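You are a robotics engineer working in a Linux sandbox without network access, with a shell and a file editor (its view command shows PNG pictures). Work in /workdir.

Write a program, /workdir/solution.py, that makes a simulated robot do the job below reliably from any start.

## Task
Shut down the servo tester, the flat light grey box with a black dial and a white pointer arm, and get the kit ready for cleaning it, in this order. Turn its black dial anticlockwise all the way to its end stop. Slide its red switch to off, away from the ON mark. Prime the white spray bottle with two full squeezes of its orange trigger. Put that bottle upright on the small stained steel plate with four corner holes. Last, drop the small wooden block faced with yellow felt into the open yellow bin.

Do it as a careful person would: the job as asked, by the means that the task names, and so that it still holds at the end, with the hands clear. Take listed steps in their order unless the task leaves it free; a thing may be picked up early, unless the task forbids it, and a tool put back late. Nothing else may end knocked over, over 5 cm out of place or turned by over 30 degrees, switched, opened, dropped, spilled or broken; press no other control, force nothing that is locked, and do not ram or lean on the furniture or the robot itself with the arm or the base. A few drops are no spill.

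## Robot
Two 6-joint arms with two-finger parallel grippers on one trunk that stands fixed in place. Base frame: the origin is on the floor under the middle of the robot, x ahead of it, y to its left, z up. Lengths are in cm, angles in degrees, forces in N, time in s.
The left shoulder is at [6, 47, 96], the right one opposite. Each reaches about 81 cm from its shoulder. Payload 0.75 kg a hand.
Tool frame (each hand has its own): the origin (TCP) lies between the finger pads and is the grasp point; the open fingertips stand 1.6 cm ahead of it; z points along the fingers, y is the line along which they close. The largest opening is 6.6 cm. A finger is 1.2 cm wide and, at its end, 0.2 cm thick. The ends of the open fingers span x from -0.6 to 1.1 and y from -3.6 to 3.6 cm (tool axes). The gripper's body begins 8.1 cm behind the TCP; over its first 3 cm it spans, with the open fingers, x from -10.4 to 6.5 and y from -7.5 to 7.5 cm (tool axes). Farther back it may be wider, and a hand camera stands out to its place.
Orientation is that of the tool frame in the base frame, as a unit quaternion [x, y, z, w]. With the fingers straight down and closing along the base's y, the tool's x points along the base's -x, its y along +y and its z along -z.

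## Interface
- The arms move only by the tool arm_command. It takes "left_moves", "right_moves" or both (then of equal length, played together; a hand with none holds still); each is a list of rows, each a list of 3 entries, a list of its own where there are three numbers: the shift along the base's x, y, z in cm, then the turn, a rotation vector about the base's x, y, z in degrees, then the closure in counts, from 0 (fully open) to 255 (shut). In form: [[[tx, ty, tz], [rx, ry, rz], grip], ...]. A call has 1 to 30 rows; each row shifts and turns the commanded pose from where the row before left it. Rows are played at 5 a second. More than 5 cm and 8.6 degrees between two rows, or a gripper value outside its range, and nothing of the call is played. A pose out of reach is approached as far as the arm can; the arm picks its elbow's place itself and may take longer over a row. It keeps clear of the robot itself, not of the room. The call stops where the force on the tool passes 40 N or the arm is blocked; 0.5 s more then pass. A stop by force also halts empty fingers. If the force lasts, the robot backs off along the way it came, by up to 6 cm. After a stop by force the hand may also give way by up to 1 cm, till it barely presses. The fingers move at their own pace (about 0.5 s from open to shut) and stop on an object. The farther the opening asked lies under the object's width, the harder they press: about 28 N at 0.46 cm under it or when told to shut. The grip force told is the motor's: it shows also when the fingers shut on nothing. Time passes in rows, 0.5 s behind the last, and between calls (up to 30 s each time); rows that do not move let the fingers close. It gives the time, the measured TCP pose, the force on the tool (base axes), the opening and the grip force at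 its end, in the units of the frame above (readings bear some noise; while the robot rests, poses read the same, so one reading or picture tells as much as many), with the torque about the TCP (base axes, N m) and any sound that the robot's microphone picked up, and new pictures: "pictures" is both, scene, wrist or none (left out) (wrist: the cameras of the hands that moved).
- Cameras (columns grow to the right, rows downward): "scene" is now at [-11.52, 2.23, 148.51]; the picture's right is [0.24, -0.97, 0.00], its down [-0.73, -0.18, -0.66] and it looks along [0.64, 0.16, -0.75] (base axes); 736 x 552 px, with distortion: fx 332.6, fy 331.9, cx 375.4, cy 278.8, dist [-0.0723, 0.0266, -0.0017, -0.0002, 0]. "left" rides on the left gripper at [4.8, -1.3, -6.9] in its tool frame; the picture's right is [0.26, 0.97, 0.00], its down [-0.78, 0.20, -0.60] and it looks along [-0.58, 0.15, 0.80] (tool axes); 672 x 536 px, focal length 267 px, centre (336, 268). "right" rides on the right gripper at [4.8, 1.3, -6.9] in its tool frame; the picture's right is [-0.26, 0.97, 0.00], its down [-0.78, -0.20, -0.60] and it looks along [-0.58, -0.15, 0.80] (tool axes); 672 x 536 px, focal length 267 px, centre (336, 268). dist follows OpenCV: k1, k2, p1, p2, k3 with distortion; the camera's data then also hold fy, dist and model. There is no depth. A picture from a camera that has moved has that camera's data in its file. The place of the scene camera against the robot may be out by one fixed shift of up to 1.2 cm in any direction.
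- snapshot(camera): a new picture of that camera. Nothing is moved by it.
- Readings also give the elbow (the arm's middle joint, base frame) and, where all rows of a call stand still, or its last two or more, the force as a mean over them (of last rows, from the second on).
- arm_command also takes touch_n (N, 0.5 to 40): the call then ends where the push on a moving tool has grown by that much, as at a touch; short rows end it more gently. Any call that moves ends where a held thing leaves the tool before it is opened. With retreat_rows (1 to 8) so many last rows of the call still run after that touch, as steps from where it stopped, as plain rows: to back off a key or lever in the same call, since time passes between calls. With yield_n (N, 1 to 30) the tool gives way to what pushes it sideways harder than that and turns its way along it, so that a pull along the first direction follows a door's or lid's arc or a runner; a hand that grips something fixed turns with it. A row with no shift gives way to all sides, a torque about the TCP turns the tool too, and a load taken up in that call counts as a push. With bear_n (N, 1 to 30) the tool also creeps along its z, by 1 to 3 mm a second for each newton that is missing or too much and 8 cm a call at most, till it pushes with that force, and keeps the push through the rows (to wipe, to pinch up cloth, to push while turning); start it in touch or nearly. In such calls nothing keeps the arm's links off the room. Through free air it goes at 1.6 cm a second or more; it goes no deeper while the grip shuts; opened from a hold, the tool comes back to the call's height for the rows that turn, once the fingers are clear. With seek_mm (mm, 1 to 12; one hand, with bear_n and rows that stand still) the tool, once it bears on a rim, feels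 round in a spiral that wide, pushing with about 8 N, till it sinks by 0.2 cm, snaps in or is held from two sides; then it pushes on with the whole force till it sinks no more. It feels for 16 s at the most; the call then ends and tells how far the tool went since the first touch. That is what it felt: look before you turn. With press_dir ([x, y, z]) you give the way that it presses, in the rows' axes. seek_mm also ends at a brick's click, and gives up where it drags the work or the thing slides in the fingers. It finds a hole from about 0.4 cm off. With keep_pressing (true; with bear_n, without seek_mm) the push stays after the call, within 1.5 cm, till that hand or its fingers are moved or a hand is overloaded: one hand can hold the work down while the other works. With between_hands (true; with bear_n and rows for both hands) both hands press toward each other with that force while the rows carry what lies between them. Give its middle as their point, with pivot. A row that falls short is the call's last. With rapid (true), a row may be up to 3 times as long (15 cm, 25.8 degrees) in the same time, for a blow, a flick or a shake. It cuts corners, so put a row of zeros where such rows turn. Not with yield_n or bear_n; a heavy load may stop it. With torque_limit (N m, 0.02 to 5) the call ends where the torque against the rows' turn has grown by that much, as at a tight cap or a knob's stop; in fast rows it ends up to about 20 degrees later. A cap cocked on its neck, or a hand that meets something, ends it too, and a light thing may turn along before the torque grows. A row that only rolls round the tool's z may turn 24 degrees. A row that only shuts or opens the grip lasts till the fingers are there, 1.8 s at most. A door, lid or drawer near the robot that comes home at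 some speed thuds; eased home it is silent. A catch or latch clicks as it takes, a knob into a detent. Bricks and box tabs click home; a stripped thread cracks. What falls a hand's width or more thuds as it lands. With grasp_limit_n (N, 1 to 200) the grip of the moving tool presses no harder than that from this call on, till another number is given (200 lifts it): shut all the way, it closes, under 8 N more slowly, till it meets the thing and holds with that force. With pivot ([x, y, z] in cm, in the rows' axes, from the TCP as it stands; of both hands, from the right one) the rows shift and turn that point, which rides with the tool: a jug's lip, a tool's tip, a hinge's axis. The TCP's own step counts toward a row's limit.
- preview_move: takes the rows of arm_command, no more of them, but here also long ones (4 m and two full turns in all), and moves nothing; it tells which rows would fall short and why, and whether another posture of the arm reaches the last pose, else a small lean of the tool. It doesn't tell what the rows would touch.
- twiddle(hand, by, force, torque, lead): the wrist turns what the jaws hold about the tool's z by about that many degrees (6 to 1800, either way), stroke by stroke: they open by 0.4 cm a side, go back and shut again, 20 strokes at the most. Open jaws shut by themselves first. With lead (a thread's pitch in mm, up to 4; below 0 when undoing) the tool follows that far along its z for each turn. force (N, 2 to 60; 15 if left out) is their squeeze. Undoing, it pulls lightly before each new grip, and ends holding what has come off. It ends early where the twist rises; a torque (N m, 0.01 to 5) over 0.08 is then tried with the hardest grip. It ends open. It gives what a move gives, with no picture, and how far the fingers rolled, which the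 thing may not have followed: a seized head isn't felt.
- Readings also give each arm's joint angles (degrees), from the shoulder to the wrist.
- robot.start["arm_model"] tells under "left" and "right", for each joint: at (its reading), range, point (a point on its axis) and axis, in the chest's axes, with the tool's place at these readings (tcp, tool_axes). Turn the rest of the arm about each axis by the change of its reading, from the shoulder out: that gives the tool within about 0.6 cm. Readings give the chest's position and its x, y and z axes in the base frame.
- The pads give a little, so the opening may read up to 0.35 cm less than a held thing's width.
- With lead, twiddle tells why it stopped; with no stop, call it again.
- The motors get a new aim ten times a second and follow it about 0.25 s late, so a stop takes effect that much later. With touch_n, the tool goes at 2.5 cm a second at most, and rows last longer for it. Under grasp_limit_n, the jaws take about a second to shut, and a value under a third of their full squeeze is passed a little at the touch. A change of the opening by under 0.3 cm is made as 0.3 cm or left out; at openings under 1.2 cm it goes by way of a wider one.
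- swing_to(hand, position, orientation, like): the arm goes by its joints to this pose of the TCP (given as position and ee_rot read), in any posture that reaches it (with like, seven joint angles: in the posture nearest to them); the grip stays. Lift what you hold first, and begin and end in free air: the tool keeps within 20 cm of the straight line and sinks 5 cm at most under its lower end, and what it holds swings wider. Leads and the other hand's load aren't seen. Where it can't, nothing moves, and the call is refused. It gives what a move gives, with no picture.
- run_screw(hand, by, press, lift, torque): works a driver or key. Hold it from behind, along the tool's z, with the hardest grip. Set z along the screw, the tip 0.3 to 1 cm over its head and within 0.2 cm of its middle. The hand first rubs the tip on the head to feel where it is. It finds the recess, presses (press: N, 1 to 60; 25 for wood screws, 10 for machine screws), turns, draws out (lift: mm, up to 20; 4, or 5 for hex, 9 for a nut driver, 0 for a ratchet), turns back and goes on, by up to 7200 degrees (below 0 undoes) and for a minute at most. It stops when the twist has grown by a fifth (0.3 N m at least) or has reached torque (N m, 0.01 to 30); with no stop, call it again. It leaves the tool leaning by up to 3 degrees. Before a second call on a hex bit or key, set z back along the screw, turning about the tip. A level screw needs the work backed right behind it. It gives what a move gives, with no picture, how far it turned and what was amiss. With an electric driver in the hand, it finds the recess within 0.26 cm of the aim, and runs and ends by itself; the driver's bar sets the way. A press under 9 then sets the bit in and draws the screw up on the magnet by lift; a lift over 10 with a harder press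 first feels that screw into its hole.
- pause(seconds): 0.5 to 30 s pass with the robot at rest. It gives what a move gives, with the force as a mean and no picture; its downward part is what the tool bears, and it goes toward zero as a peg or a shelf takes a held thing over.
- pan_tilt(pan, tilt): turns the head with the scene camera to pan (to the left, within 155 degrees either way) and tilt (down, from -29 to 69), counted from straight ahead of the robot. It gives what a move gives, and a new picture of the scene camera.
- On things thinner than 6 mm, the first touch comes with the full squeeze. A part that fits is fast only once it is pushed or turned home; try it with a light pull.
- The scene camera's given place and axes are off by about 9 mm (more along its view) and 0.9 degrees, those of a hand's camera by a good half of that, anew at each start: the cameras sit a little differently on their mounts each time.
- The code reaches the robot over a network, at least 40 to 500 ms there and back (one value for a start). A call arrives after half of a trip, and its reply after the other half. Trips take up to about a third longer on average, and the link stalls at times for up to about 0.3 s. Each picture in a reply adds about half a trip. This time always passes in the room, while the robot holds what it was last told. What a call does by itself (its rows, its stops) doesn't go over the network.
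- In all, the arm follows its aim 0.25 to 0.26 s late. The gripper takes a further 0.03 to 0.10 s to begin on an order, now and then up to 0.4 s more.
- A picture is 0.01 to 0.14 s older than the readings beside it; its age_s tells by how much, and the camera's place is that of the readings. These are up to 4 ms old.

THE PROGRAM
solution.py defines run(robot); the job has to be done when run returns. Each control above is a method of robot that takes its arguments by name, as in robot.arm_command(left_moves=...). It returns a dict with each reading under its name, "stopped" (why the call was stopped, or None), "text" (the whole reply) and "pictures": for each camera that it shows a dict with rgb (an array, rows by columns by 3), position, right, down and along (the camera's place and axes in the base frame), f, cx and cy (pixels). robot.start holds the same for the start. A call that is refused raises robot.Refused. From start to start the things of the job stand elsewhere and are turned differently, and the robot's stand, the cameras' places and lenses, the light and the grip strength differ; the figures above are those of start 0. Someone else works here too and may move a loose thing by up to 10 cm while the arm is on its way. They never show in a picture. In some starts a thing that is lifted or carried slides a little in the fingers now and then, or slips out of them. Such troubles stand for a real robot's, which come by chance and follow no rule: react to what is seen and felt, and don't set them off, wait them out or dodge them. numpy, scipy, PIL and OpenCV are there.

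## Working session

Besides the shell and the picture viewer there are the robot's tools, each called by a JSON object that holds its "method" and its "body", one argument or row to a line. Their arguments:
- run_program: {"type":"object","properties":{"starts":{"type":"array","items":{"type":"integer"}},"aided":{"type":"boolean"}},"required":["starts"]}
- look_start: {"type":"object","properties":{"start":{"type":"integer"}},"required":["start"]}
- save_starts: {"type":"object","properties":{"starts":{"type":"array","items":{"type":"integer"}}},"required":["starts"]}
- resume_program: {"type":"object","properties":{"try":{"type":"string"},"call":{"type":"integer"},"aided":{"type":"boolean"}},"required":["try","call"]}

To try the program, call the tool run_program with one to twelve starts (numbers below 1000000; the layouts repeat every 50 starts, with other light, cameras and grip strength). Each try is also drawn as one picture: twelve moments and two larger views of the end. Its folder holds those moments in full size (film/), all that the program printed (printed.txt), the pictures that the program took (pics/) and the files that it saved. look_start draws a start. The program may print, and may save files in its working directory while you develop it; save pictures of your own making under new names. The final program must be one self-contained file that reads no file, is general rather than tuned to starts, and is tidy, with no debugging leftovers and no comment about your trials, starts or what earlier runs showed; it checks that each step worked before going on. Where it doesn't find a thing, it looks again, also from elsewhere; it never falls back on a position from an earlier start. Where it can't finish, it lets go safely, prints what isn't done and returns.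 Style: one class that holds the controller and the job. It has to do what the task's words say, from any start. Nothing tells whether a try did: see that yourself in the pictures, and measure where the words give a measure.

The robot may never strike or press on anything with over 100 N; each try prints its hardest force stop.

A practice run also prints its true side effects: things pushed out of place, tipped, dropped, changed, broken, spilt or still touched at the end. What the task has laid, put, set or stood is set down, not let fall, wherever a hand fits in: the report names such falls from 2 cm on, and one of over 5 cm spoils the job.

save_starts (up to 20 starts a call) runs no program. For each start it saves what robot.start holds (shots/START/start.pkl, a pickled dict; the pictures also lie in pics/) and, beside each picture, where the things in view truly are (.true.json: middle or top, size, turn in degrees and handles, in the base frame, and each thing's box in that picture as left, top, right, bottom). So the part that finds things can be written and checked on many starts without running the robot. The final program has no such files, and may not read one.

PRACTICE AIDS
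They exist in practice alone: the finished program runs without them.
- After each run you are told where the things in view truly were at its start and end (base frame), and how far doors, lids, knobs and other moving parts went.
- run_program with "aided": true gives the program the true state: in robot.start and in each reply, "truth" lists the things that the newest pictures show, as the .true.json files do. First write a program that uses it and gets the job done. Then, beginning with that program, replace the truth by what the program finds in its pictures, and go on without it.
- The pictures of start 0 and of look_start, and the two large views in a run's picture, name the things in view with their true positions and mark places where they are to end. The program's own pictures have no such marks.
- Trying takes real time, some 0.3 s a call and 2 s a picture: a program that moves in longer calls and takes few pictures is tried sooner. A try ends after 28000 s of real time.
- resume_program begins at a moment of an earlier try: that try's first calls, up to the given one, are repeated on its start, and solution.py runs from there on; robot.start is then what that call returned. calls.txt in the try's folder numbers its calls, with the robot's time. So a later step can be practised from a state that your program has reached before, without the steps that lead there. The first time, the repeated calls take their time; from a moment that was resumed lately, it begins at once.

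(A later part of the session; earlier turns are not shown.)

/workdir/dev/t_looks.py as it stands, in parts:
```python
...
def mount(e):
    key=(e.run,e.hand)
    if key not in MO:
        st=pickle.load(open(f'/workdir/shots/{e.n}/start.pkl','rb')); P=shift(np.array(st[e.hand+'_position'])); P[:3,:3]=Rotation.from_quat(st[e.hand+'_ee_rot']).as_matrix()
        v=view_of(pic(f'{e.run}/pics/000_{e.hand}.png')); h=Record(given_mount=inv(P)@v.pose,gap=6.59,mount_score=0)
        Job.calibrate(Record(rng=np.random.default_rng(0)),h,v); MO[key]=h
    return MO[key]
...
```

{"method": "run_program", "body": {
  "starts": [13,51,52,53,54,58,59,61],
  "aided": true
}}

```text
start 13: the program ran to its end; ended at 274 s after 194 calls; force stops 0; side effects: none; picture: runs/035_start13/film.png
truly, at the start (base frame, cm): servo dial middle [57.4, -21.1, 94.3], turned to 80.0 degrees (shut 0.0, open 120.0); servo tester switch middle [55.6, -17.6, 93.8], slid to 1.0 (shut 0.0, open 1.0); flux remover bottle trigger middle [54.7, -1.1, 108.0], turned to -0.0 degrees (shut 0.0, open 20.0); flux remover bottle middle [53.4, -3.8, 101.2], turned -116.0 degrees; steel plate middle [62.0, 17.0, 90.2], turned -90.0 degrees; felt block middle [51.7, 9.9, 91.8], turned -178.0 degrees; parts bin middle [61.4, 39.7, 92.6], turned 35.0 degrees; wire brush middle [51.5, -77.0, 92.0], turned -88.0 degrees
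truly, at the end (base frame, cm): servo dial middle [56.7, -21.0, 94.3], turned to 0.0 degrees (shut 0.0, open 120.0); servo tester switch middle [53.8, -17.6, 93.8], slid to 0.0 (shut 0.0, open 1.0); flux remover bottle trigger middle [59.9, 19.8, 108.5], turned to -0.0 degrees (shut 0.0, open 20.0); flux remover bottle middle [60.8, 16.8, 101.7], turned -73.0 degrees; steel plate middle [62.0, 17.0, 90.2], turned -90.0 degrees; felt block middle [62.0, 39.7, 92.2], turned -157.0 degrees; parts bin middle [61.4, 39.7, 92.6], turned 35.0 degrees; sanding block middle [54.0, 61.0, 91.5], turned -85.0 degrees; vice screw bar middle [38.6, 82.0, 94.6], turned to 0.0 degrees (shut 0.0, open 200.0); vice jaw middle [46.1, 82.0, 97.0], slid to 0.0 (shut 0.0, open 8.0); servo horn middle [57.7, -28.6, 95.8], turned to -60.0 degrees (shut -70.0, open 70.0)
truly, parts that move: servo dial turns from 0 (shut) to 120 (open) degrees: 80 at the start, -0 to 80 on the way, 0 at the end; servo tester switch slides from 0 (shut) to 10 (open) mm: 10 at the start, -0 to 10 on the way, 0 at the end; flux remover bottle trigger turns from 0 (shut) to 20 (open) degrees: -0 at the start, -0 to 20 on the way, -0 at the end; servo horn turns from -70 (shut) to 70 (open) degrees: 20 at the start, -60 to 20 on the way, -60 at the end; vice screw bar turns from 0 (shut) to 200 (open) degrees: 0 at the start, 0 to 0 on the way, 0 at the end; vice jaw slides from 0 (shut) to 80 (open) mm: 0 at the start, 0 to 0 on the way, 0 at the end; sweep key slides from 0 (shut) to 2 (open) mm: -0 at the start, -0 to -0 on the way, -0 at the end; test key slides from 0 (shut) to 2 (open) mm: -0 at the start, -0 to -0 on the way, -0 at the end
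All done.

start 51: the program ran to its end; ended at 204 s after 177 calls; force stops 0; side effects: none; picture: runs/035_start51/film.png
truly, at the start (base frame, cm): servo dial middle [37.4, -36.1, 94.3], turned to 80.0 degrees (shut 0.0, open 120.0); servo tester switch middle [35.6, -32.6, 93.8], slid to 1.0 (shut 0.0, open 1.0); flux remover bottle trigger middle [32.2, -25.9, 108.0], turned to -0.0 degrees (shut 0.0, open 20.0); flux remover bottle middle [29.1, -25.4, 101.2], turned 171.0 degrees; steel plate middle [45.8, -5.0, 90.2], turned 95.0 degrees; felt block middle [38.3, 14.2, 91.8], turned -174.0 degrees; parts bin middle [34.0, 26.5, 92.6], turned -126.0 degrees; sanding block middle [34.0, 46.0, 91.5], turned -85.0 degrees; sweep key middle [34.5, -39.2, 93.4], slid to -0.0 (shut 0.0, open 0.2); servo horn middle [38.6, -44.8, 95.8], turned to 20.1 degrees (shut -70.0, open 70.0); vice jaw middle [26.1, 67.0, 97.0], slid to 0.0 (shut 0.0, open 8.0); servo tester middle [38.0, -40.0, 92.7], turned -90.0 degrees; printed panel middle [47.0, 46.0, 90.6], turned -87.0 degrees; vice screw bar middle [18.6, 67.0, 94.6], turned to 0.0 degrees (shut 0.0, open 200.0); servo middle [55.7, 48.0, 92.0], turned -96.0 degrees; servo middle [55.7, 55.5, 92.0], turned -88.0 degrees
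truly, at the end (base frame, cm): servo dial middle [37.5, -36.9, 94.3], turned to 0.0 degrees (shut 0.0, open 120.0); servo tester switch middle [34.3, -33.7, 93.8], slid to 0.0 (shut 0.0, open 1.0); flux remover bottle middle [47.6, -4.0, 101.7], turned 176.0 degrees; steel plate middle [45.8, -5.0, 90.2], turned 95.0 degrees; felt block middle [34.3, 26.8, 92.2], turned -125.0 degrees; parts bin middle [34.0, 26.5, 92.6], turned -126.0 degrees; servo horn middle [39.1, -44.4, 95.8], turned to -60.0 degrees (shut -70.0, open 70.0); vice jaw middle [26.1, 67.0, 97.0], slid to 0.0 (shut 0.0, open 8.0); sanding block middle [34.0, 46.0, 91.5], turned -85.0 degrees; sweep key middle [34.9, -40.3, 93.4], slid to -0.0 (shut 0.0, open 0.2); vice screw bar middle [18.6, 67.0, 94.6], turned to 0.0 degrees (shut 0.0, open 200.0); servo tester middle [38.5, -40.7, 92.7], turned -84.0 degrees; printed panel middle [47.0, 46.0, 90.6], turned -87.0 degrees; test key middle [52.9, -51.0, 93.0], slid to -0.0 (shut 0.0, open 0.2); spare fuse middle [53.0, -60.5, 91.8], turned -90.0 degrees; servo middle [55.7, 48.0, 92.0], turned -96.0 degrees
truly, parts that move: servo dial turns from 0 (shut) to 120 (open) degrees: 80 at the start, 0 to 80.4 on the way, 0 at the end; servo tester switch slides from 0 (shut) to 10 (open) mm: 10 at the start, -0 to 10 on the way, 0 at the end; flux remover bottle trigger turns from 0 (shut) to 20 (open) degrees: -0 at the start, -0 to 20 on the way, -0 at the end; sweep key slides from 0 (shut) to 2 (open) mm: -0 at the start, -0 to -0 on the way, -0 at the end; servo horn turns from -70 (shut) to 70 (open) degrees: 20.1 at the start, -60 to 20.3 on the way, -60 at the end; vice jaw slides from 0 (shut) to 80 (open) mm: 0 at the start, 0 to 0 on the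 way, 0 at the end; vice screw bar turns from 0 (shut) to 200 (open) degrees: 0 at the start, 0 to 0 on the way, 0 at the end; test key slides from 0 (shut) to 2 (open) mm: -0 at the start, -0 to -0 on the way, -0 at the end
All done.

start 52: the program ran to its end; ended at 406 s after 336 calls; force stops 0; side effects: none; picture: runs/035_start52/film.png
truly, at the start (base frame, cm): servo dial middle [52.4, -41.1, 94.3], turned to 80.0 degrees (shut 0.0, open 120.0); servo tester switch middle [50.6, -37.6, 93.8], slid to 1.0 (shut 0.0, open 1.0); flux remover bottle trigger middle [55.4, -26.0, 108.0], turned to -0.0 degrees (shut 0.0, open 20.0); flux remover bottle middle [56.9, -28.7, 101.2], turned -61.0 degrees; steel plate middle [57.0, -3.0, 90.2], turned -90.0 degrees; felt block middle [45.6, 0.6, 91.8], turned 73.0 degrees; parts bin middle [55.8, 21.4, 92.6], turned -28.0 degrees; vice screw bar middle [33.6, 62.0, 94.6], turned to 0.0 degrees (shut 0.0, open 200.0); vice jaw middle [41.1, 62.0, 97.0], slid to 0.0 (shut 0.0, open 8.0); sanding block middle [49.0, 41.0, 91.5], turned -85.0 degrees; printed panel middle [62.0, 41.0, 90.6], turned -87.0 degrees
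truly, at the end (base frame, cm): servo dial middle [51.6, -41.3, 94.3], turned to 0.0 degrees (shut 0.0, open 120.0); servo tester switch middle [48.7, -37.9, 93.8], slid to -0.0 (shut 0.0, open 1.0); flux remover bottle trigger middle [56.4, 0.6, 108.5], turned to -0.0 degrees (shut 0.0, open 20.0); flux remover bottle middle [56.1, -2.4, 101.7], turned -96.0 degrees; steel plate middle [57.0, -3.0, 90.2], turned -90.0 degrees; felt block middle [56.8, 21.2, 92.2], turned 158.0 degrees; parts bin middle [55.9, 21.5, 92.6], turned -27.0 degrees; vice screw bar middle [33.6, 62.0, 94.6], turned to 0.0 degrees (shut 0.0, open 200.0); vice jaw middle [41.1, 62.0, 97.0], slid to 0.0 (shut 0.0, open 8.0); sweep key middle [48.9, -44.5, 93.4], slid to -0.0 (shut 0.0, open 0.2); servo horn middle [52.8, -48.8, 95.8], turned to -60.0 degrees (shut -70.0, open 70.0); sanding block middle [49.0, 41.0, 91.5], turned -85.0 degrees; servo tester middle [52.4, -45.1, 92.7], turned -87.0 degrees; printed panel middle [62.0, 41.0, 90.6], turned -87.0 degrees
truly, parts that move: servo dial turns from 0 (shut) to 120 (open) degrees: 80 at the start, 0 to 80 on the way, 0 at the end; servo tester switch slides from 0 (shut) to 10 (open) mm: 10 at the start, -0 to 10 on the way, -0 at the end; flux remover bottle trigger turns from 0 (shut) to 20 (open) degrees: -0 at the start, -0 to 20 on the way, -0 at the end; vice screw bar turns from 0 (shut) to 200 (open) degrees: 0 at the start, 0 to 0 on the way, 0 at the end; vice jaw slides from 0 (shut) to 80 (open) mm: 0 at the start, 0 to 0 on the way, 0 at the end; servo horn turns from -70 (shut) to 70 (open) degrees: 20 at the start, -60 to 20 on the way, -60 at the end; sweep key slides from 0 (shut) to 2 (open) mm: -0 at the start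, -0 to -0 on the way, -0 at the end; test key slides from 0 (shut) to 2 (open) mm: -0 at the start, -0 to -0 on the way, -0 at the end
Setback (prime the bottle): the trigger did not go all the way
Setback (prime the bottle): the trigger did not go all the way
Setback (prime the bottle): the trigger did not go all the way
Setback (prime the bottle): the trigger did not go all the way
Setback (prime the bottle): the trigger did not go all the way
All done.

start 53: the program ran to its end; ended at 180 s after 159 calls; force stops 0; side effects: none; picture: runs/035_start53/film.png
truly, at the start (base frame, cm): servo dial middle [42.4, -31.1, 94.3], turned to 80.0 degrees (shut 0.0, open 120.0); servo tester switch middle [40.6, -27.6, 93.8], slid to 1.0 (shut 0.0, open 1.0); flux remover bottle trigger middle [40.3, -6.9, 108.0], turned to -0.0 degrees (shut 0.0, open 20.0); flux remover bottle middle [38.7, -9.5, 101.2], turned -121.0 degrees; steel plate middle [47.0, 7.0, 90.2], turned -90.0 degrees; felt block middle [36.6, 8.6, 91.8], turned -15.0 degrees; parts bin middle [35.6, 25.2, 92.6], turned 98.0 degrees; sanding block middle [39.0, 51.0, 91.5], turned -85.0 degrees; sweep key middle [39.5, -34.2, 93.4], slid to -0.0 (shut 0.0, open 0.2); servo horn middle [43.6, -39.8, 95.8], turned to 20.1 degrees (shut -70.0, open 70.0); vice jaw middle [31.1, 72.0, 97.0], slid to 0.0 (shut 0.0, open 8.0); servo tester middle [43.0, -35.0, 92.7], turned -90.0 degrees; vice screw bar middle [23.6, 72.0, 94.6], turned to 0.0 degrees (shut 0.0, open 200.0); printed panel middle [52.0, 51.0, 90.6], turned -87.0 degrees; servo middle [60.7, 53.0, 92.0], turned -96.0 degrees; servo middle [60.7, 60.5, 92.0], turned -88.0 degrees
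truly, at the end (base frame, cm): servo dial middle [42.0, -31.0, 94.3], turned to 0.0 degrees (shut 0.0, open 120.0); servo tester switch middle [39.1, -27.6, 93.8], slid to 0.0 (shut 0.0, open 1.0); flux remover bottle trigger middle [48.3, 12.1, 108.5], turned to -0.0 degrees (shut 0.0, open 20.0); flux remover bottle middle [47.5, 9.1, 101.7], turned -104.0 degrees; steel plate middle [47.0, 7.0, 90.2], turned -90.0 degrees; felt block middle [36.2, 25.2, 92.2], turned -79.0 degrees; parts bin middle [35.6, 25.2, 92.6], turned 98.0 degrees; sanding block middle [39.0, 51.0, 91.5], turned -85.0 degrees; vice jaw middle [31.1, 72.0, 97.0], slid to 0.0 (shut 0.0, open 8.0); servo horn middle [43.1, -38.6, 95.8], turned to -60.0 degrees (shut -70.0, open 70.0); vice screw bar middle [23.6, 72.0, 94.6], turned to 0.0 degrees (shut 0.0, open 200.0); sweep key middle [39.2, -34.2, 93.4], slid to -0.0 (shut 0.0, open 0.2); servo tester middle [42.7, -34.9, 92.7], turned -89.0 degrees; printed panel middle [52.0, 51.0, 90.6], turned -87.0 degrees; test key middle [57.9, -46.0, 93.0], slid to -0.0 (shut 0.0, open 0.2); spare fuse middle [58.0, -55.5, 91.8], turned -90.0 degrees
truly, parts that move: servo dial turns from 0 (shut) to 120 (open) degrees: 80 at the start, -0 to 80.7 on the way, 0 at the end; servo tester switch slides from 0 (shut) to 10 (open) mm: 10 at the start, -0 to 10 on the way, 0 at the end; flux remover bottle trigger turns from 0 (shut) to 20 (open) degrees: -0 at the start, -0 to 20 on the way, -0 at the end; sweep key slides from 0 (shut) to 2 (open) mm: -0 at the start, -0 to -0 on the way, -0 at the end; servo horn turns from -70 (shut) to 70 (open) degrees: 20.1 at the start, -60 to 20.5 on the way, -60 at the end; vice jaw slides from 0 (shut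) to 80 (open) mm: 0 at the start, 0 to 0 on the way, 0 at the end; vice screw bar turns from 0 (shut) to 200 (open) degrees: 0 at the start, 0 to 0 on the way, 0 at the end; test key slides from 0 (shut) to 2 (open) mm: -0 at the start, -0 to -0 on the way, -0 at the end
All done.

start 54: the program ran to its end; ended at 258 s after 186 calls; force stops 0; side effects: none; picture: runs/035_start54/film.png
truly, at the start (base frame, cm): servo dial middle [37.4, -36.1, 94.3], turned to 80.0 degrees (shut 0.0, open 120.0); servo tester switch middle [35.6, -32.6, 93.8], slid to 1.0 (shut 0.0, open 1.0); flux remover bottle trigger middle [37.0, -15.5, 108.0], turned to -0.0 degrees (shut 0.0, open 20.0); flux remover bottle middle [39.6, -17.2, 101.2], turned -32.0 degrees; steel plate middle [41.7, 0.0, 90.2], turned -89.0 degrees; felt block middle [30.4, 8.7, 91.8], turned -29.0 degrees; parts bin middle [31.3, 25.2, 92.6], turned 130.0 degrees; sanding block middle [34.0, 46.0, 91.5], turned -85.0 degrees; vice jaw middle [26.1, 67.0, 97.0], slid to 0.0 (shut 0.0, open 8.0); sweep key middle [34.5, -39.2, 93.4], slid to -0.0 (shut 0.0, open 0.2); printed panel middle [47.0, 46.0, 90.6], turned -87.0 degrees; vice screw bar middle [18.6, 67.0, 94.6], turned to 0.0 degrees (shut 0.0, open 200.0); servo tester middle [38.0, -40.0, 92.7], turned -90.0 degrees; servo horn middle [38.6, -44.8, 95.8], turned to 20.1 degrees (shut -70.0, open 70.0); servo middle [55.7, 48.0, 92.0], turned -96.0 degrees; servo middle [55.7, 55.5, 92.0], turned -88.0 degrees
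truly, at the end (base frame, cm): servo dial middle [37.4, -36.6, 94.3], turned to 0.0 degrees (shut 0.0, open 120.0); servo tester switch middle [34.1, -33.5, 93.8], slid to 0.0 (shut 0.0, open 1.0); flux remover bottle trigger middle [39.8, 3.4, 108.5], turned to -0.0 degrees (shut 0.0, open 20.0); flux remover bottle middle [41.7, 0.9, 101.7], turned -54.0 degrees; steel plate middle [41.7, 0.0, 90.2], turned -89.0 degrees; felt block middle [31.0, 25.5, 92.2], turned -51.0 degrees; parts bin middle [31.3, 25.2, 92.6], turned 130.0 degrees; vice jaw middle [26.1, 67.0, 97.0], slid to 0.0 (shut 0.0, open 8.0); servo horn middle [39.2, -44.0, 95.8], turned to -60.0 degrees (shut -70.0, open 70.0); sanding block middle [34.0, 46.0, 91.5], turned -85.0 degrees; sweep key middle [34.9, -40.0, 93.4], slid to -0.0 (shut 0.0, open 0.2); vice screw bar middle [18.6, 67.0, 94.6], turned to 0.0 degrees (shut 0.0, open 200.0); servo tester middle [38.5, -40.4, 92.7], turned -83.0 degrees; printed panel middle [47.0, 46.0, 90.6], turned -87.0 degrees; test key middle [52.9, -51.0, 93.0], slid to -0.0 (shut 0.0, open 0.2); spare fuse middle [53.0, -60.5, 91.8], turned -90.0 degrees
truly, parts that move: servo dial turns from 0 (shut) to 120 (open) degrees: 80 at the start, 0 to 80 on the way, 0 at the end; servo tester switch slides from 0 (shut) to 10 (open) mm: 10 at the start, -0 to 10 on the way, 0 at the end; flux remover bottle trigger turns from 0 (shut) to 20 (open) degrees: -0 at the start, -0 to 20 on the way, -0 at the end; vice jaw slides from 0 (shut) to 80 (open) mm: 0 at the start, 0 to 0 on the way, 0 at the end; sweep key slides from 0 (shut) to 2 (open) mm: -0 at the start, -0 to -0 on the way, -0 at the end; vice screw bar turns from 0 (shut) to 200 (open) degrees: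 0 at the start, 0 to 0 on the way, 0 at the end; servo horn turns from -70 (shut) to 70 (open) degrees: 20.1 at the start, -60 to 20.1 on the way, -60 at the end; test key slides from 0 (shut) to 2 (open) mm: -0 at the start, -0 to -0 on the way, -0 at the end
All done.

start 58: the program ran to its end; ended at 253 s after 167 calls; force stops 0; side effects: none; picture: runs/035_start58/film.png
truly, at the start (base frame, cm): servo dial middle [42.4, -31.1, 94.3], turned to 80.0 degrees (shut 0.0, open 120.0); servo tester switch middle [40.6, -27.6, 93.8], slid to 1.0 (shut 0.0, open 1.0); flux remover bottle trigger middle [47.3, -6.0, 108.0], turned to -0.0 degrees (shut 0.0, open 20.0); flux remover bottle middle [47.3, -9.1, 101.2], turned -90.0 degrees; steel plate middle [46.1, 5.9, 90.2], turned -77.0 degrees; felt block middle [34.0, 7.3, 91.8], turned -83.0 degrees; parts bin middle [37.2, 32.4, 92.6], turned -72.0 degrees; sanding block middle [39.0, 51.0, 91.5], turned -85.0 degrees; sweep key middle [39.5, -34.2, 93.4], slid to -0.0 (shut 0.0, open 0.2); vice jaw middle [31.1, 72.0, 97.0], slid to 0.0 (shut 0.0, open 8.0); servo horn middle [43.6, -39.8, 95.8], turned to 20.1 degrees (shut -70.0, open 70.0); servo tester middle [43.0, -35.0, 92.7], turned -90.0 degrees; vice screw bar middle [23.6, 72.0, 94.6], turned to 0.0 degrees (shut 0.0, open 200.0); printed panel middle [52.0, 51.0, 90.6], turned -87.0 degrees; servo middle [60.6, 53.0, 92.0], turned -96.0 degrees; servo middle [60.6, 60.5, 92.0], turned -88.0 degrees
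truly, at the end (base frame, cm): servo dial middle [41.9, -31.3, 94.3], turned to 0.0 degrees (shut 0.0, open 120.0); servo tester switch middle [39.0, -27.9, 93.8], slid to -0.0 (shut 0.0, open 1.0); flux remover bottle trigger middle [46.5, 10.8, 108.5], turned to -0.0 degrees (shut 0.0, open 20.0); flux remover bottle middle [46.0, 7.7, 101.7], turned -98.0 degrees; steel plate middle [46.1, 5.9, 90.2], turned -77.0 degrees; felt block middle [37.2, 32.4, 92.2], turned -54.0 degrees; parts bin middle [37.2, 32.4, 92.6], turned -71.0 degrees; sanding block middle [39.0, 51.0, 91.5], turned -85.0 degrees; vice jaw middle [31.1, 72.0, 97.0], slid to 0.0 (shut 0.0, open 8.0); servo horn middle [43.0, -38.9, 95.8], turned to -60.0 degrees (shut -70.0, open 70.0); vice screw bar middle [23.6, 72.0, 94.6], turned to 0.0 degrees (shut 0.0, open 200.0); sweep key middle [39.1, -34.5, 93.4], slid to -0.0 (shut 0.0, open 0.2); servo tester middle [42.6, -35.2, 92.7], turned -88.0 degrees; printed panel middle [52.0, 51.0, 90.6], turned -87.0 degrees; test key middle [57.9, -46.0, 93.0], slid to -0.0 (shut 0.0, open 0.2); spare fuse middle [58.0, -55.5, 91.8], turned -90.0 degrees
truly, parts that move: servo dial turns from 0 (shut) to 120 (open) degrees: 80 at the start, -0 to 80.1 on the way, 0 at the end; servo tester switch slides from 0 (shut) to 10 (open) mm: 10 at the start, -0 to 10 on the way, -0 at the end; flux remover bottle trigger turns from 0 (shut) to 20 (open) degrees: -0 at the start, -0 to 20 on the way, -0 at the end; sweep key slides from 0 (shut) to 2 (open) mm: -0 at the start, -0 to -0 on the way, -0 at the end; vice jaw slides from 0 (shut) to 80 (open) mm: 0 at the start, 0 to 0 on the way, 0 at the end; servo horn turns from -70 (shut) to 70 (open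) degrees: 20.1 at the start, -60 to 20.1 on the way, -60 at the end; vice screw bar turns from 0 (shut) to 200 (open) degrees: 0 at the start, 0 to 0 on the way, 0 at the end; test key slides from 0 (shut) to 2 (open) mm: -0 at the start, -0 to -0 on the way, -0 at the end
All done.

start 59: the program ran to its end; ended at 262 s after 210 calls; force stops 0; side effects: none; picture: runs/035_start59/film.png
truly, at the start (base frame, cm): servo dial middle [57.4, -26.1, 94.3], turned to 80.0 degrees (shut 0.0, open 120.0); servo tester switch middle [55.6, -22.6, 93.8], slid to 1.0 (shut 0.0, open 1.0); flux remover bottle middle [56.2, -6.4, 101.2], turned 173.0 degrees; steel plate middle [59.5, 14.4, 90.2], turned -90.0 degrees; felt block middle [50.7, 20.6, 91.8], turned 96.0 degrees; parts bin middle [55.5, 35.4, 92.6], turned 24.0 degrees; wire brush middle [51.5, -82.0, 92.0], turned -88.0 degrees
truly, at the end (base frame, cm): servo dial middle [55.1, -26.3, 94.3], turned to 0.0 degrees (shut 0.0, open 120.0); servo tester switch middle [52.1, -23.0, 93.8], slid to -0.0 (shut 0.0, open 1.0); flux remover bottle trigger middle [62.6, 11.4, 108.5], turned to -0.0 degrees (shut 0.0, open 20.0); flux remover bottle middle [60.6, 13.8, 101.7], turned 130.0 degrees; steel plate middle [59.5, 14.4, 90.2], turned -90.0 degrees; felt block middle [55.6, 35.6, 92.2], turned -155.0 degrees; parts bin middle [55.5, 35.4, 92.6], turned 24.0 degrees; vice screw bar middle [38.6, 77.0, 94.6], turned to 0.0 degrees (shut 0.0, open 200.0); vice jaw middle [46.1, 77.0, 97.0], slid to 0.0 (shut 0.0, open 8.0); sanding block middle [54.1, 57.6, 91.5], turned -83.0 degrees; servo horn middle [56.4, -33.9, 95.8], turned to -60.0 degrees (shut -70.0, open 70.0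); sweep key middle [52.4, -29.6, 93.4], slid to -0.0 (shut 0.0, open 0.2); servo tester middle [55.9, -30.2, 92.7], turned -87.0 degrees
truly, parts that move: servo dial turns from 0 (shut) to 120 (open) degrees: 80 at the start, -0 to 80 on the way, 0 at the end; servo tester switch slides from 0 (shut) to 10 (open) mm: 10 at the start, -0 to 10 on the way, -0 at the end; servo horn turns from -70 (shut) to 70 (open) degrees: 20 at the start, -60 to 20 on the way, -60 at the end; sweep key slides from 0 (shut) to 2 (open) mm: -0 at the start, -0 to -0 on the way, -0 at the end; vice screw bar turns from 0 (shut) to 200 (open) degrees: 0 at the start, 0 to 0 on the way, 0 at the end; vice jaw slides from 0 (shut) to 80 (open) mm: 0 at the start, 0 to 0 on the way, 0 at the end; test key slides from 0 (shut) to 2 (open) mm: -0 at the start, -0 to -0 on the way, -0 at the end; flux remover bottle trigger turns from 0 (shut) to 20 (open) degrees: -0 at the start, -0 to 20 on the way, -0 at the end
All done.

start 61: the program ran to its end; ended at 221 s after 189 calls; force stops 0; side effects: none; picture: runs/035_start61/film.png
truly, at the start (base frame, cm): servo dial middle [47.4, -36.1, 94.3], turned to 80.0 degrees (shut 0.0, open 120.0); servo tester switch middle [45.6, -32.6, 93.8], slid to 1.0 (shut 0.0, open 1.0); flux remover bottle trigger middle [58.9, -15.1, 108.0], turned to -0.0 degrees (shut 0.0, open 20.0); flux remover bottle middle [55.8, -14.6, 101.2], turned 171.0 degrees; steel plate middle [52.0, 2.0, 90.2], turned -90.0 degrees; felt block middle [41.8, 7.4, 91.8], turned 138.0 degrees; parts bin middle [39.5, 22.5, 92.6], turned 117.0 degrees; vice jaw middle [36.1, 67.0, 97.0], slid to 0.0 (shut 0.0, open 8.0); sanding block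 middle [44.0, 46.0, 91.5], turned -85.0 degrees; vice screw bar middle [28.6, 67.0, 94.6], turned to 0.0 degrees (shut 0.0, open 200.0); sweep key middle [44.5, -39.2, 93.4], slid to -0.0 (shut 0.0, open 0.2); servo tester middle [48.0, -40.0, 92.7], turned -90.0 degrees; servo horn middle [48.6, -44.8, 95.8], turned to 20.1 degrees (shut -70.0, open 70.0); printed panel middle [57.0, 46.0, 90.6], turned -87.0 degrees; servo middle [65.7, 48.0, 92.0], turned -96.0 degrees; servo middle [65.7, 55.5, 92.0], turned -88.0 degrees
truly, at the end (base frame, cm): servo dial middle [47.2, -36.1, 94.3], turned to 0.0 degrees (shut 0.0, open 120.0); servo tester switch middle [44.2, -32.7, 93.8], slid to -0.0 (shut 0.0, open 1.0); flux remover bottle trigger middle [52.6, 6.7, 108.5], turned to -0.0 degrees (shut 0.0, open 20.0); flux remover bottle middle [51.7, 3.7, 101.7], turned -106.0 degrees; steel plate middle [52.0, 2.0, 90.2], turned -90.0 degrees; felt block middle [39.6, 22.4, 92.2], turned 117.0 degrees; parts bin middle [39.5, 22.5, 92.6], turned 117.0 degrees; vice jaw middle [36.1, 67.0, 97.0], slid to 0.0 (shut 0.0, open 8.0); vice screw bar middle [28.6, 67.0, 94.6], turned to 0.0 degrees (shut 0.0, open 200.0); servo horn middle [48.3, -43.7, 95.8], turned to -60.0 degrees (shut -70.0, open 70.0); sanding block middle [44.0, 46.0, 91.5], turned -85.0 degrees; sweep key middle [44.4, -39.3, 93.4], slid to -0.0 (shut 0.0, open 0.2); servo tester middle [47.9, -40.0, 92.7], turned -88.0 degrees; printed panel middle [57.0, 46.0, 90.6], turned -87.0 degrees; test key middle [62.9, -51.0, 93.0], slid to -0.0 (shut 0.0, open 0.2); spare fuse middle [63.0, -60.5, 91.8], turned -90.0 degrees
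truly, parts that move: servo dial turns from 0 (shut) to 120 (open) degrees: 80 at the start, 0 to 80.2 on the way, 0 at the end; servo tester switch slides from 0 (shut) to 10 (open) mm: 10 at the start, -0 to 10 on the way, -0 at the end; flux remover bottle trigger turns from 0 (shut) to 20 (open) degrees: -0 at the start, -0 to 20 on the way, -0 at the end; vice jaw slides from 0 (shut) to 80 (open) mm: 0 at the start, 0 to 0 on the way, 0 at the end; vice screw bar turns from 0 (shut) to 200 (open) degrees: 0 at the start, 0 to 0 on the way, 0 at the end; sweep key slides from 0 (shut) to 2 (open) mm: -0 at the start, -0 to -0 on the way, -0 at the end; servo horn turns from -70 (shut) to 70 (open) degrees: 20.1 at the start, -60 to 20.1 on the way, -60 at the end; test key slides from 0 (shut) to 2 (open) mm: -0 at the start, -0 to -0 on the way, -0 at the end
Setback (put the bottle on the plate): the bottle is not where it was
Setback (put the bottle on the plate): the bottle is not where it was
All done.
```

```bash
cd /workdir && cat > f.sh <<'EOF'
#!/bin/bash
sed -e 's/err//g; s/score //; s/ mount.*//; s/  */ /g; s/\[ /[/g' runs/$1/log.txt
EOF
chmod +x f.sh; ./f.sh 035_start52 | awk '/== prime/{p=1} /== put the/{p=0} p' | grep -v "survey\|load \|==" | cut -c1-150 | head -70; ./f.sh 035_start61 | grep -B8 -A1 Setback | cut -c1-150
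```

```text
 67.3 [51] plan bottle right flip -1 cost 0.20 heading 27 lean 88 [8. -12. 143. -30. -42. 22.] goal 
 74.2 [56] look bottle 0.51 seen 0.99 (0.9 -0.8 0.0 y-1 t0) d [-0.07 -0.58 0.01 0.79] skew [0.6 -0. -0.1 0.2 1.2 -2.7]
 76.8 [59] look bottle 0.50 seen 0.99 (0.9 -0.6 0.0 y1 t0) d [0.09 -0.07 0.01 2.17] skew [0.6 -0.1 -0.1 0.2 1. -2.8]
 78.6 [61] look bottle 0.36 seen 0.94 (0.8 -0.5 0.0 y2 t0) d [0.12 0.02 0. 0.13] skew [0.6 -0.1 -0.1 0. 1. -2.9]
 [63] MOVED bottle [57. -28.5 101.2] > [57.8 -27.8 101.3] yaw -65.0 > -83.0 2
 81.7 [63] closed in, miss [-0.03 0.02 -0.02] [-0.4 0.1 0.3] true [57.8 -27.8 101.3] yaw -83.0 tilt 2
 83.5 [64] squeeze gap 3.08 miss [0.1 0. 0.1] true [57.8 -27.6 101.2] yaw -93.0 tilt 0
 84.8 [65] squeeze gap 6.6 miss [-0. -0. -0.] true [57.8 -27.7 101.2] yaw -93.0 tilt 0
Setback (prime the bottle): the trigger did not go all the way
 99.3 [78] plan bottle right flip 1 cost 0.12 heading 1 lean 88 [43. -3. 132. -124. 53. 140.] goal 
107.7 [84] look bottle 0.47 seen 1.00 (1.1 -0.7 -0.0 y3 t0) d [-0.2 -0.15 -0.01 -0.87] skew [-0.2 0.1 -0. -0.3 -0.3 -2.7]
110.4 [87] look bottle 0.47 seen 0.98 (1.1 -0.9 0.0 y3 t0) d [-0.13 -0.01 0.02 -0.37] skew [-0.1 0.1 -0. -0.2 -0.9 -2.6]
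112.3 [89] look bottle 0.36 seen 0.94 (1.0 -0.8 0.0 y3 t0) d [0.07 0.08 0. -0.14] skew [-0.1 0.1 0.1 -0.3 -0.9 -2.7]
 [92] MOVED bottle [58.1 -27.5 101.2] > [58.9 -27.1 101.2] yaw -101.0 > -123.0 0
116.4 [92] closed in, miss [0.06 -0.01 -0. ] [-0.2 -0.1 -0.1] true [58.9 -27.1 101.2] yaw -123.0 tilt 0
118.4 [93] squeeze gap 2.95 miss [0.1 0. -0. ] true [58.8 -27.4 101.3] yaw -130.0 tilt 1
119.7 [94] squeeze gap 6.6 miss [-0. -0.2 0. ] true [58.7 -26.9 101.4] yaw -128.0 tilt 4
Setback (prime the bottle): the trigger did not go all the way
134.3 [108] plan bottle right flip -1 cost 0.12 heading -5 lean 88 [47. 2. 126. 66. -60. -46.] goal 
142.6 [114] look bottle 0.37 seen 0.99 (0.3 -1.1 -0.0 y33 t0) d [-0.54 0.5 -0.01 1.36] skew [-0.1 0.2 0.1 -0.4 0.1 -2.5]
145.8 [117] look bottle 0.40 seen 0.99 (0.4 -1.0 0.0 y33 t0) d [0.13 -0.1 0.01 -0.42] skew [0. 0.3 0.1 -0.6 -0. -2.9]
147.7 [119] look bottle 0.25 seen 0.93 (0.5 -1.0 0.0 y33 t0) d [0.03 -0.02 -0. 0.2 ] skew [0. 0.3 0. -0.6 0. -3. ]
155.2 [126] closed in, miss [-0.02 0.03 0.06] [0.4 -0.3 0.1] true [58.6 -27.7 101.2] yaw -127.0 tilt 0
157.1 [127] squeeze gap 2.92 miss [-0.1 0. -0. ] true [58.7 -27.3 101.3] yaw -137.0 tilt 0
158.5 [128] squeeze gap 6.6 miss [-0. -0. -0.] true [58.6 -27.3 101.2] yaw -137.0 tilt 0
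Setback (prime the bottle): the trigger did not go all the way
174.0 [142] plan bottle right flip 1 cost 0.58 heading -6 lean 75 [46. -4. 118. -90. 50. 109.] goal 
179.9 [147] look bottle 0.32 seen 0.99 (0.8 -1.3 -0.0 y43 t0) d [-0.08 -0.35 -0.01 1.61] skew [-0.4 -0.3 -0.1 0.8 -0.8 -3.2]
183.1 [150] look bottle 0.34 seen 0.97 (0.5 -1.3 -0.0 y48 t0) d [-0.11 0.31 -0. 5. ] skew [-0.4 -0.5 -0. 1.3 -0.5 -3.9]
185.7 [152] look bottle 0.29 seen 0.95 (0.5 -1.3 -0.0 y48 t0) d [0.05 -0.06 -0. 0.31] skew [-0.4 -0.5 -0.1 1.3 -0.6 -3.8]
188.9 [154] closed in, miss [-0.04 0.04 0.06] [-0.1 0.4 -0.5] true [58.8 -27.3 101.3] yaw -136.0 tilt 1
190.9 [155] squeeze gap 2.8 miss [0.2 0.1 0.1] true [58.7 -27.1 101.4] yaw -137.0 tilt 4
192.2 [156] squeeze gap 6.58 miss [-0.1 -0.2 -0. ] true [58.4 -27.4 101.3] yaw -136.0 tilt 3
Setback (prime the bottle): the trigger did not go all the way
 [163] MOVED bottle [58.1 -27.5 101.3] > [57.4 -27.1 101.4] yaw -136.0 > -137.0 5
 [165] MOVED bottle [57.4 -27.2 101.4] > [58.3 -28.1 101.3] yaw -137.0 > -138.0 1
206.2 [170] plan bottle right flip -1 cost 0.72 heading -0 lean 75 [43. -10. 124. 85. -41. -70.] goal 
213.1 [175] look bottle 0.32 seen 0.99 (0.9 -1.6 -0.0 y49 t0) d [-0.39 -0.49 -0.01 0.77] skew [-0.2 -0. -0.1 0.3 -0.2 -3. ]
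216.2 [178] look bottle 0.28 seen 0.99 (0.7 -1.4 -0.0 y50 t0) d [0.16 0.14 0.01 0.91] skew [-0.1 -0.1 -0. 0.2 -0.3 -3.3]
218.3 [180] look bottle 0.28 seen 0.95 (0.7 -1.3 0.0 y49 t0) d [0.11 -0.02 0.01 -0.55] skew [-0.1 -0. -0. 0. -0.6 -3.4]
221.5 [182] closed in, miss [0.03 0.08 0.08] [0.1 -0.3 0.2] true [58.5 -27.9 101.3] yaw -137.0 tilt 2
223.4 [183] squeeze gap 2.85 miss [0.1 0.1 0.1] true [58.3 -27.9 101.4] yaw -137.0 tilt 6
224.7 [184] squeeze gap 6.6 miss [-0.1 -0. 0. ] true [58.1 -28.1 101.4] yaw -136.0 tilt 5
Setback (prime the bottle): the trigger did not go all the way
 [186] MOVED bottle [58.1 -28.1 101.4] > [57.3 -28.5 101.3] yaw -136.0 > -137.0 2
 [189] MOVED bottle [57.3 -28.5 101.3] > [56.7 -27.6 101.4] yaw -137.0 > -137.0 8
 [191] MOVED bottle [56.7 -27.5 101.4] > [55.8 -27.1 101.4] yaw -137.0 > -138.0 12
 [193] MOVED bottle [55.8 -27.1 101.4] > [57.7 -29.2 101.3] yaw -138.0 > -139.0 2
239.0 [197] plan bottle right flip 1 cost 0.16 heading -45 lean 88 [53. 34. 76. -85. 97. 110.] goal 
247.4 [203] look bottle 0.46 seen 1.00 (0.4 -1.0 -0.0 y5 t0) d [-0.08 0.76 -0.01 0.96] skew [-0.6 -0. 0.1 0.1 -1. -2. ]
250.1 [206] look bottle 0.43 seen 0.98 (0.3 -1.1 -0.0 y5 t0) d [-0.14 0.07 0.01 -0.38] skew [-0.5 -0. 0.2 0.2 -1.3 -2.1]
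253.5 [210] look bottle 0.32 seen 0.93 (0.2 -1.1 -0.0 y4 t0) d [-0.04 0.07 0. -0.1 ] skew [-0.5 -0. 0.3 0.2 -1.2 -2. ]
257.0 [213] closed in, miss [0.04 -0.02 0.03] [0. 0.1 0.3] true [57.5 -28.9 101.2] yaw -139.0 tilt 0
 [214] heard : click
258.7 [214] squeeze gap 4.53 miss [-0. -0. 0.1] true [57.7 -28.8 101.4] yaw -138.0 tilt 3
260.0 [215] squeeze gap 6.6 miss [0. 0. -0.1] true [57.6 -28.5 101.3] yaw -138.0 tilt 1
 [216] heard : click
261.6 [216] squeeze gap 4.45 miss [-0. -0.1 0.1] true [57.7 -28.6 101.5] yaw -139.0 tilt 4
262.9 [217] squeeze gap 6.58 miss [0.1 0. -0. ] true [57.7 -28.4 101.4] yaw -139.0 tilt 3
262.9 [217] -> True
 85.2 [75] load 0.33 seen 0.96 [-0.2 -0.1 0. 0.4 -0.2 -1.1] true [56.5 -14.7 101.2] yaw 172.0 tilt 0
 86.8 [77] load 0.40 seen 0.99 [-0. 0. -0. -0.1 -0.3 -0.3] true [56.5 -14.7 101.2] yaw 172.0 tilt 0
 93.3 [81] == put the bottle on the plate
 93.3 [82] survey 1.1s bottle 0.36 (-0.3 -0.0 0.0 y2 t0) block 0.86 (-0.3 -0.4 0.0 y3 t0) bin 0.46 (-0.1 -0.5 0.0 y-1 t0) tester 0.42 (-0.1 0.2 0.0 y0
 93.3 [82] plan bottle right flip -1 cost 0.78 heading 24 lean 88 [44. -2. 133. 29. -43. -22.] goal [51. 2.]
101.7 [88] look bottle 0.48 seen 0.99 (-0.7 -0.3 0.0 y-1 t0) d [-0.39 -0.37 0.02 -2.96] skew [0.4 0.2 0.1 -0.6 0.2 -1. ]
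103.9 [91] look bottle 0.44 seen 0.99 (-0.8 -0.3 0.0 y-0 t0) d [-0.03 0.01 -0. 0.38] skew [0.3 0.2 0.1 -0.6 0.2 -0.9]
105.2 [93] look bottle 0.20 seen 1.00 (-0.8 -0.3 0.0 y-0 t0) d [-0.07 0.11 -0. 0.45] skew [0.3 0.2 0.1 -0.6 0.2 -0.9]
Setback (put the bottle on the plate): the bottle is not where it was
114.1 [98] == put the bottle on the plate
114.1 [99] survey 1.0s bottle 0.26 (-0.7 -0.4 0.0 y2 t0) block 0.91 (-0.7 -0.7 0.0 y3 t0) bin 0.53 (-0.5 -0.8 0.0 y1 t0) tester 0.40 (-0.5 -0.1 0.0 y0
114.1 [99] plan bottle right flip 1 cost 0.85 heading 9 lean 88 [57. 5. 124. -118. 57. 136.] goal [51. 1.]
122.0 [105] look bottle 0.51 seen 0.99 (-1.0 -0.0 -0.0 y2 t0) d [-0.33 0.28 -0.01 -0.45] skew [-0.2 -0.1 0. 0.3 -0.5 -0.7]
124.1 [108] look bottle 0.38 seen 0.99 (-0.8 -0.1 -0.0 y1 t0) d [0.13 -0.03 -0.01 -0.62] skew [-0.3 -0.1 -0. 0.3 -0.2 -0.8]
125.9 [110] look bottle 0.23 seen 1.00 (-0.8 -0.1 -0.0 y1 t0) d [-0.03 -0.08 -0. -0.02] skew [-0.3 -0.1 -0. 0.3 -0.2 -0.8]
Setback (put the bottle on the plate): the bottle is not where it was
133.8 [115] == put the bottle on the plate
```

```bash
cd /workdir && cat > dev/crop.py <<'EOF'
import sys,cv2,numpy as np
out=sys.argv[1]; ims=[]
for a in sys.argv[2:]:
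    run,idx=a.split(':'); im=cv2.imread(f'/workdir/runs/{run}/looks.png'); w=im.shape[1]//6; h=300
    h=im.shape[0]//round(im.shape[0]/300)
    for k in map(int,idx.split(',')): ims.append(cv2.resize(im[k//6*h:k//6*h+h,k%6*w:k%6*w+w],(400,400),interpolation=cv2.INTER_CUBIC))
while len(ims)%3: ims.append(0*ims[0])
cv2.imwrite(out,np.vstack([np.hstack(ims[i:i+3]) for i in range(0,len(ims),3)]))
EOF
grep -n "look \|load " runs/035_start52/log.txt | awk '{print NR-1, $0}' | grep "\[5[69]\]\|\[61\]" | cut -c1-60;  grep -n "look \|load " runs/035_start61/log.txt | awk '{print NR-1, $0}' | grep "\[88\]\|\[9[13]\]" | cut -c1-60; grep -o "mount.*" runs/035_start52/log.txt | sort | uniq -c
```

```text
8 31: 74.2 [56]   look bottle score 0.51 seen 0.99 err(0.9 -
9 32: 76.8 [59]   look bottle score 0.50 seen 0.99 err(0.9 -
10 33: 78.6 [61]   look bottle score 0.36 seen 0.94 err(0.8 
15 49:101.7 [88]   look bottle score 0.48 seen 0.99 err(-0.7
16 50:103.9 [91]   look bottle score 0.44 seen 0.99 err(-0.8
17 51:105.2 [93]   look bottle score 0.20 seen 1.00 err(-0.8
      3 mount 0.77
      5 mount 0.84
     15 mount 0.87
      6 mount 0.91
      9 mount 0.92
```

```bash
cd /workdir && rm -f m.png; python dev/crop.py m.png 035_start52:8,9,10 035_start61:15,16,17
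```

```text
(no output)
```

View /workdir/m.png

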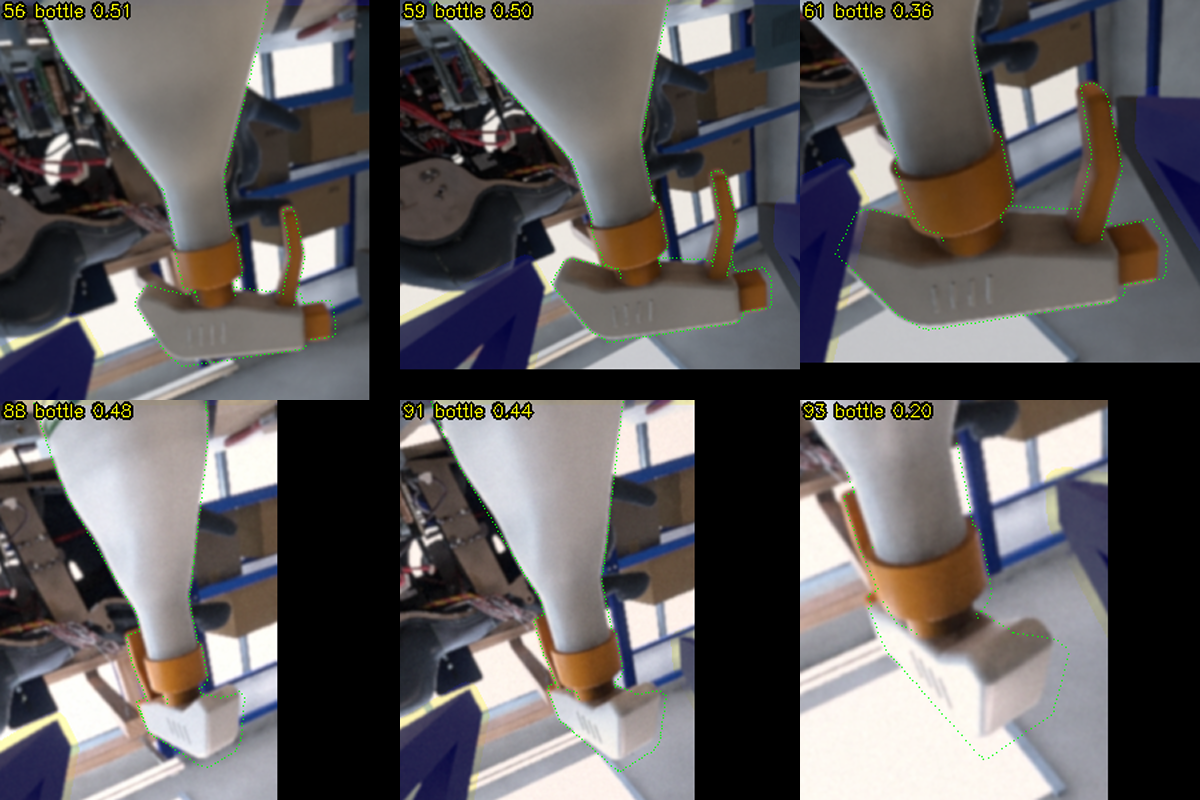

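```bash
cd /workdir && cat dev/t_fit.py; ls dev; ls runs/035_start52/pics | head -30 | tr '\n' ' '; cat runs/035_start52/pics/*_right.json | head -c 600
```

```text
import sys; sys.path.insert(0,'/workdir/dev')
from lib import *
exec(source('a_base','b_arm','c_job')+'\n'+source('d_steps'))
G=globals()
name=sys.argv[1]; exec(sys.argv[2] if len(sys.argv)>2 else '')
D=[e for e in pickle.load(open('/workdir/dev/looks.pkl','rb')) if e.thing==name]
parts=dict(bottle=bottle_model,block=block_model,tester=tester_model,bin=bin_model)[name]()
POINT=dict(bottle=(0,0,15),block=(0,0,2.7),tester=DIAL,bin=(0,0,5))[name]
rng=np.random.default_rng(0); ims=[]; bad=0; S=[]; t0=time.time(); seen=set(); rows=[]
for e in D:
    v=view_of(pic(e.pic)); key=(e.run,tuple((v.pose[:3,3]/2.5).round()))
    if key in seen: continue
    seen.add(key)
    pose=v.pose@inv(e.given); hide(v,finger_model(6.6),inv(e.mount),7); fits=[]
    for k in range(globals().get("N",4)):
        T=shift(*rng.normal(0,1.1,2))@e.T@turn('z',rng.normal(0,4))
        place=lambda s:inv(pose@twist(s[...,6:])@e.mount)@T@twist(s[...,:6])
        f=locate(parts,v,place,block_diag(THING_DOUBT,HAND_DOUBT),rng,globals().get('EFFORT',12)); f.placed=place(f.state); f.p=apply(f.placed,[POINT])[0]; fits.append(f)
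    b=max(fits,key=lambda f:f.score); off=[norm(f.p-b.p) for f in fits]; bad+=sum(o>.6 for o in off); S.append(b.score)
    if max(off)>.6: rows.append('%s %s'%(e.pic[17:].replace('/pics/',' ')[:-4],' '.join('%.2f/%.1f'%(f.score,o) for f,o in zip(fits,off))))
    if os.environ.get('BAD'):
        for f,o in zip(fits,off):
            if o>.6: ims+=[(len(ims),label(draw(G,parts,v,g.placed,220,40),'%s %.2f %.1f'%(e.pic[23:].replace('/pics/',' ')[:-4],g.score,norm(g.p-b.p)))) for g in (b,f)]
        continue
    ims.append((b.score,label(draw(G,parts,v,b.placed,220,20),'%s %.2f'%(e.pic[18:].replace('/pics/',' ')[:-4],b.score))))
print('\n'.join(rows)); print(name,len(S),'bad',bad,'scores',np.percentile(S,[0,10,50,90]),'%.0fs'%(time.time()-t0))
sheet([i for s,i in sorted(ims,key=lambda a:a[0])[:18]],f'/workdir/fit_{name}.png',6)
__pycache__
crop.py
edit.py
exp.py
fing0.py
hook.py
kin.py
lib.py
looks.pkl
pnp0.py
scores.py
t_arm.py
t_bare.py
t_bin.py
t_bot.py
t_bot0.py
t_col.py
t_crop.py
t_dbg.py
t_fing.py
t_fing2.py
t_first.py
t_fit.py
t_lag.py
t_lag2.py
t_looks.py
t_maps.py
t_mark.py
t_mount.py
t_mount2.py
t_mount3.py
t_mount4.py
t_mount5.py
t_plan.py
t_rest.py
t_search.py
t_tab.py
t_tester.py
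vis.py
zoom.py
000_left.json 000_left.png 000_right.json 000_right.png 000_scene.json 000_scene.png 004_scene.json 004_scene.png 005_scene.json 005_scene.png 010_right.json 010_right.png 014_right.json 014_right.png 016_right.json 016_right.png 029_right.json 029_right.png 034_scene.json 034_scene.png 037_right.json 037_right.png 041_right.json 041_right.png 043_right.json 043_right.png 056_right.json 056_right.png 060_scene.json 060_scene.png {"position": [13.52, -69.87, 122.91], "right": [0.257, 0.9663, 0.0166], "down": [0.7828, -0.2182, 0.5828], "along": [0.5668, -0.1368, -0.8125], "f": 267.1, "cx": 336.0, "cy": 268.0, "age_s": 0.029}{"position": [40.2, -36.7, 107.79], "right": [0.4645, 0.8731, 0.1482], "down": [0.2177, -0.2747, 0.9365], "along": [0.8584, -0.4028, -0.3176], "f": 267.1, "cx": 336.0, "cy": 268.0, "age_s": 0.022}{"position": [41.07, -36.45, 103.84], "right": [0.4929, 0.8457, 0.2041], "down": [0.1951, -0.3362, 0.9213], "along": [0.8479, -0.4144, -0.3307], "f": 267.1, "cx": 336.0, "cy": 268.0, "age_s": 0.037}{"positio
```

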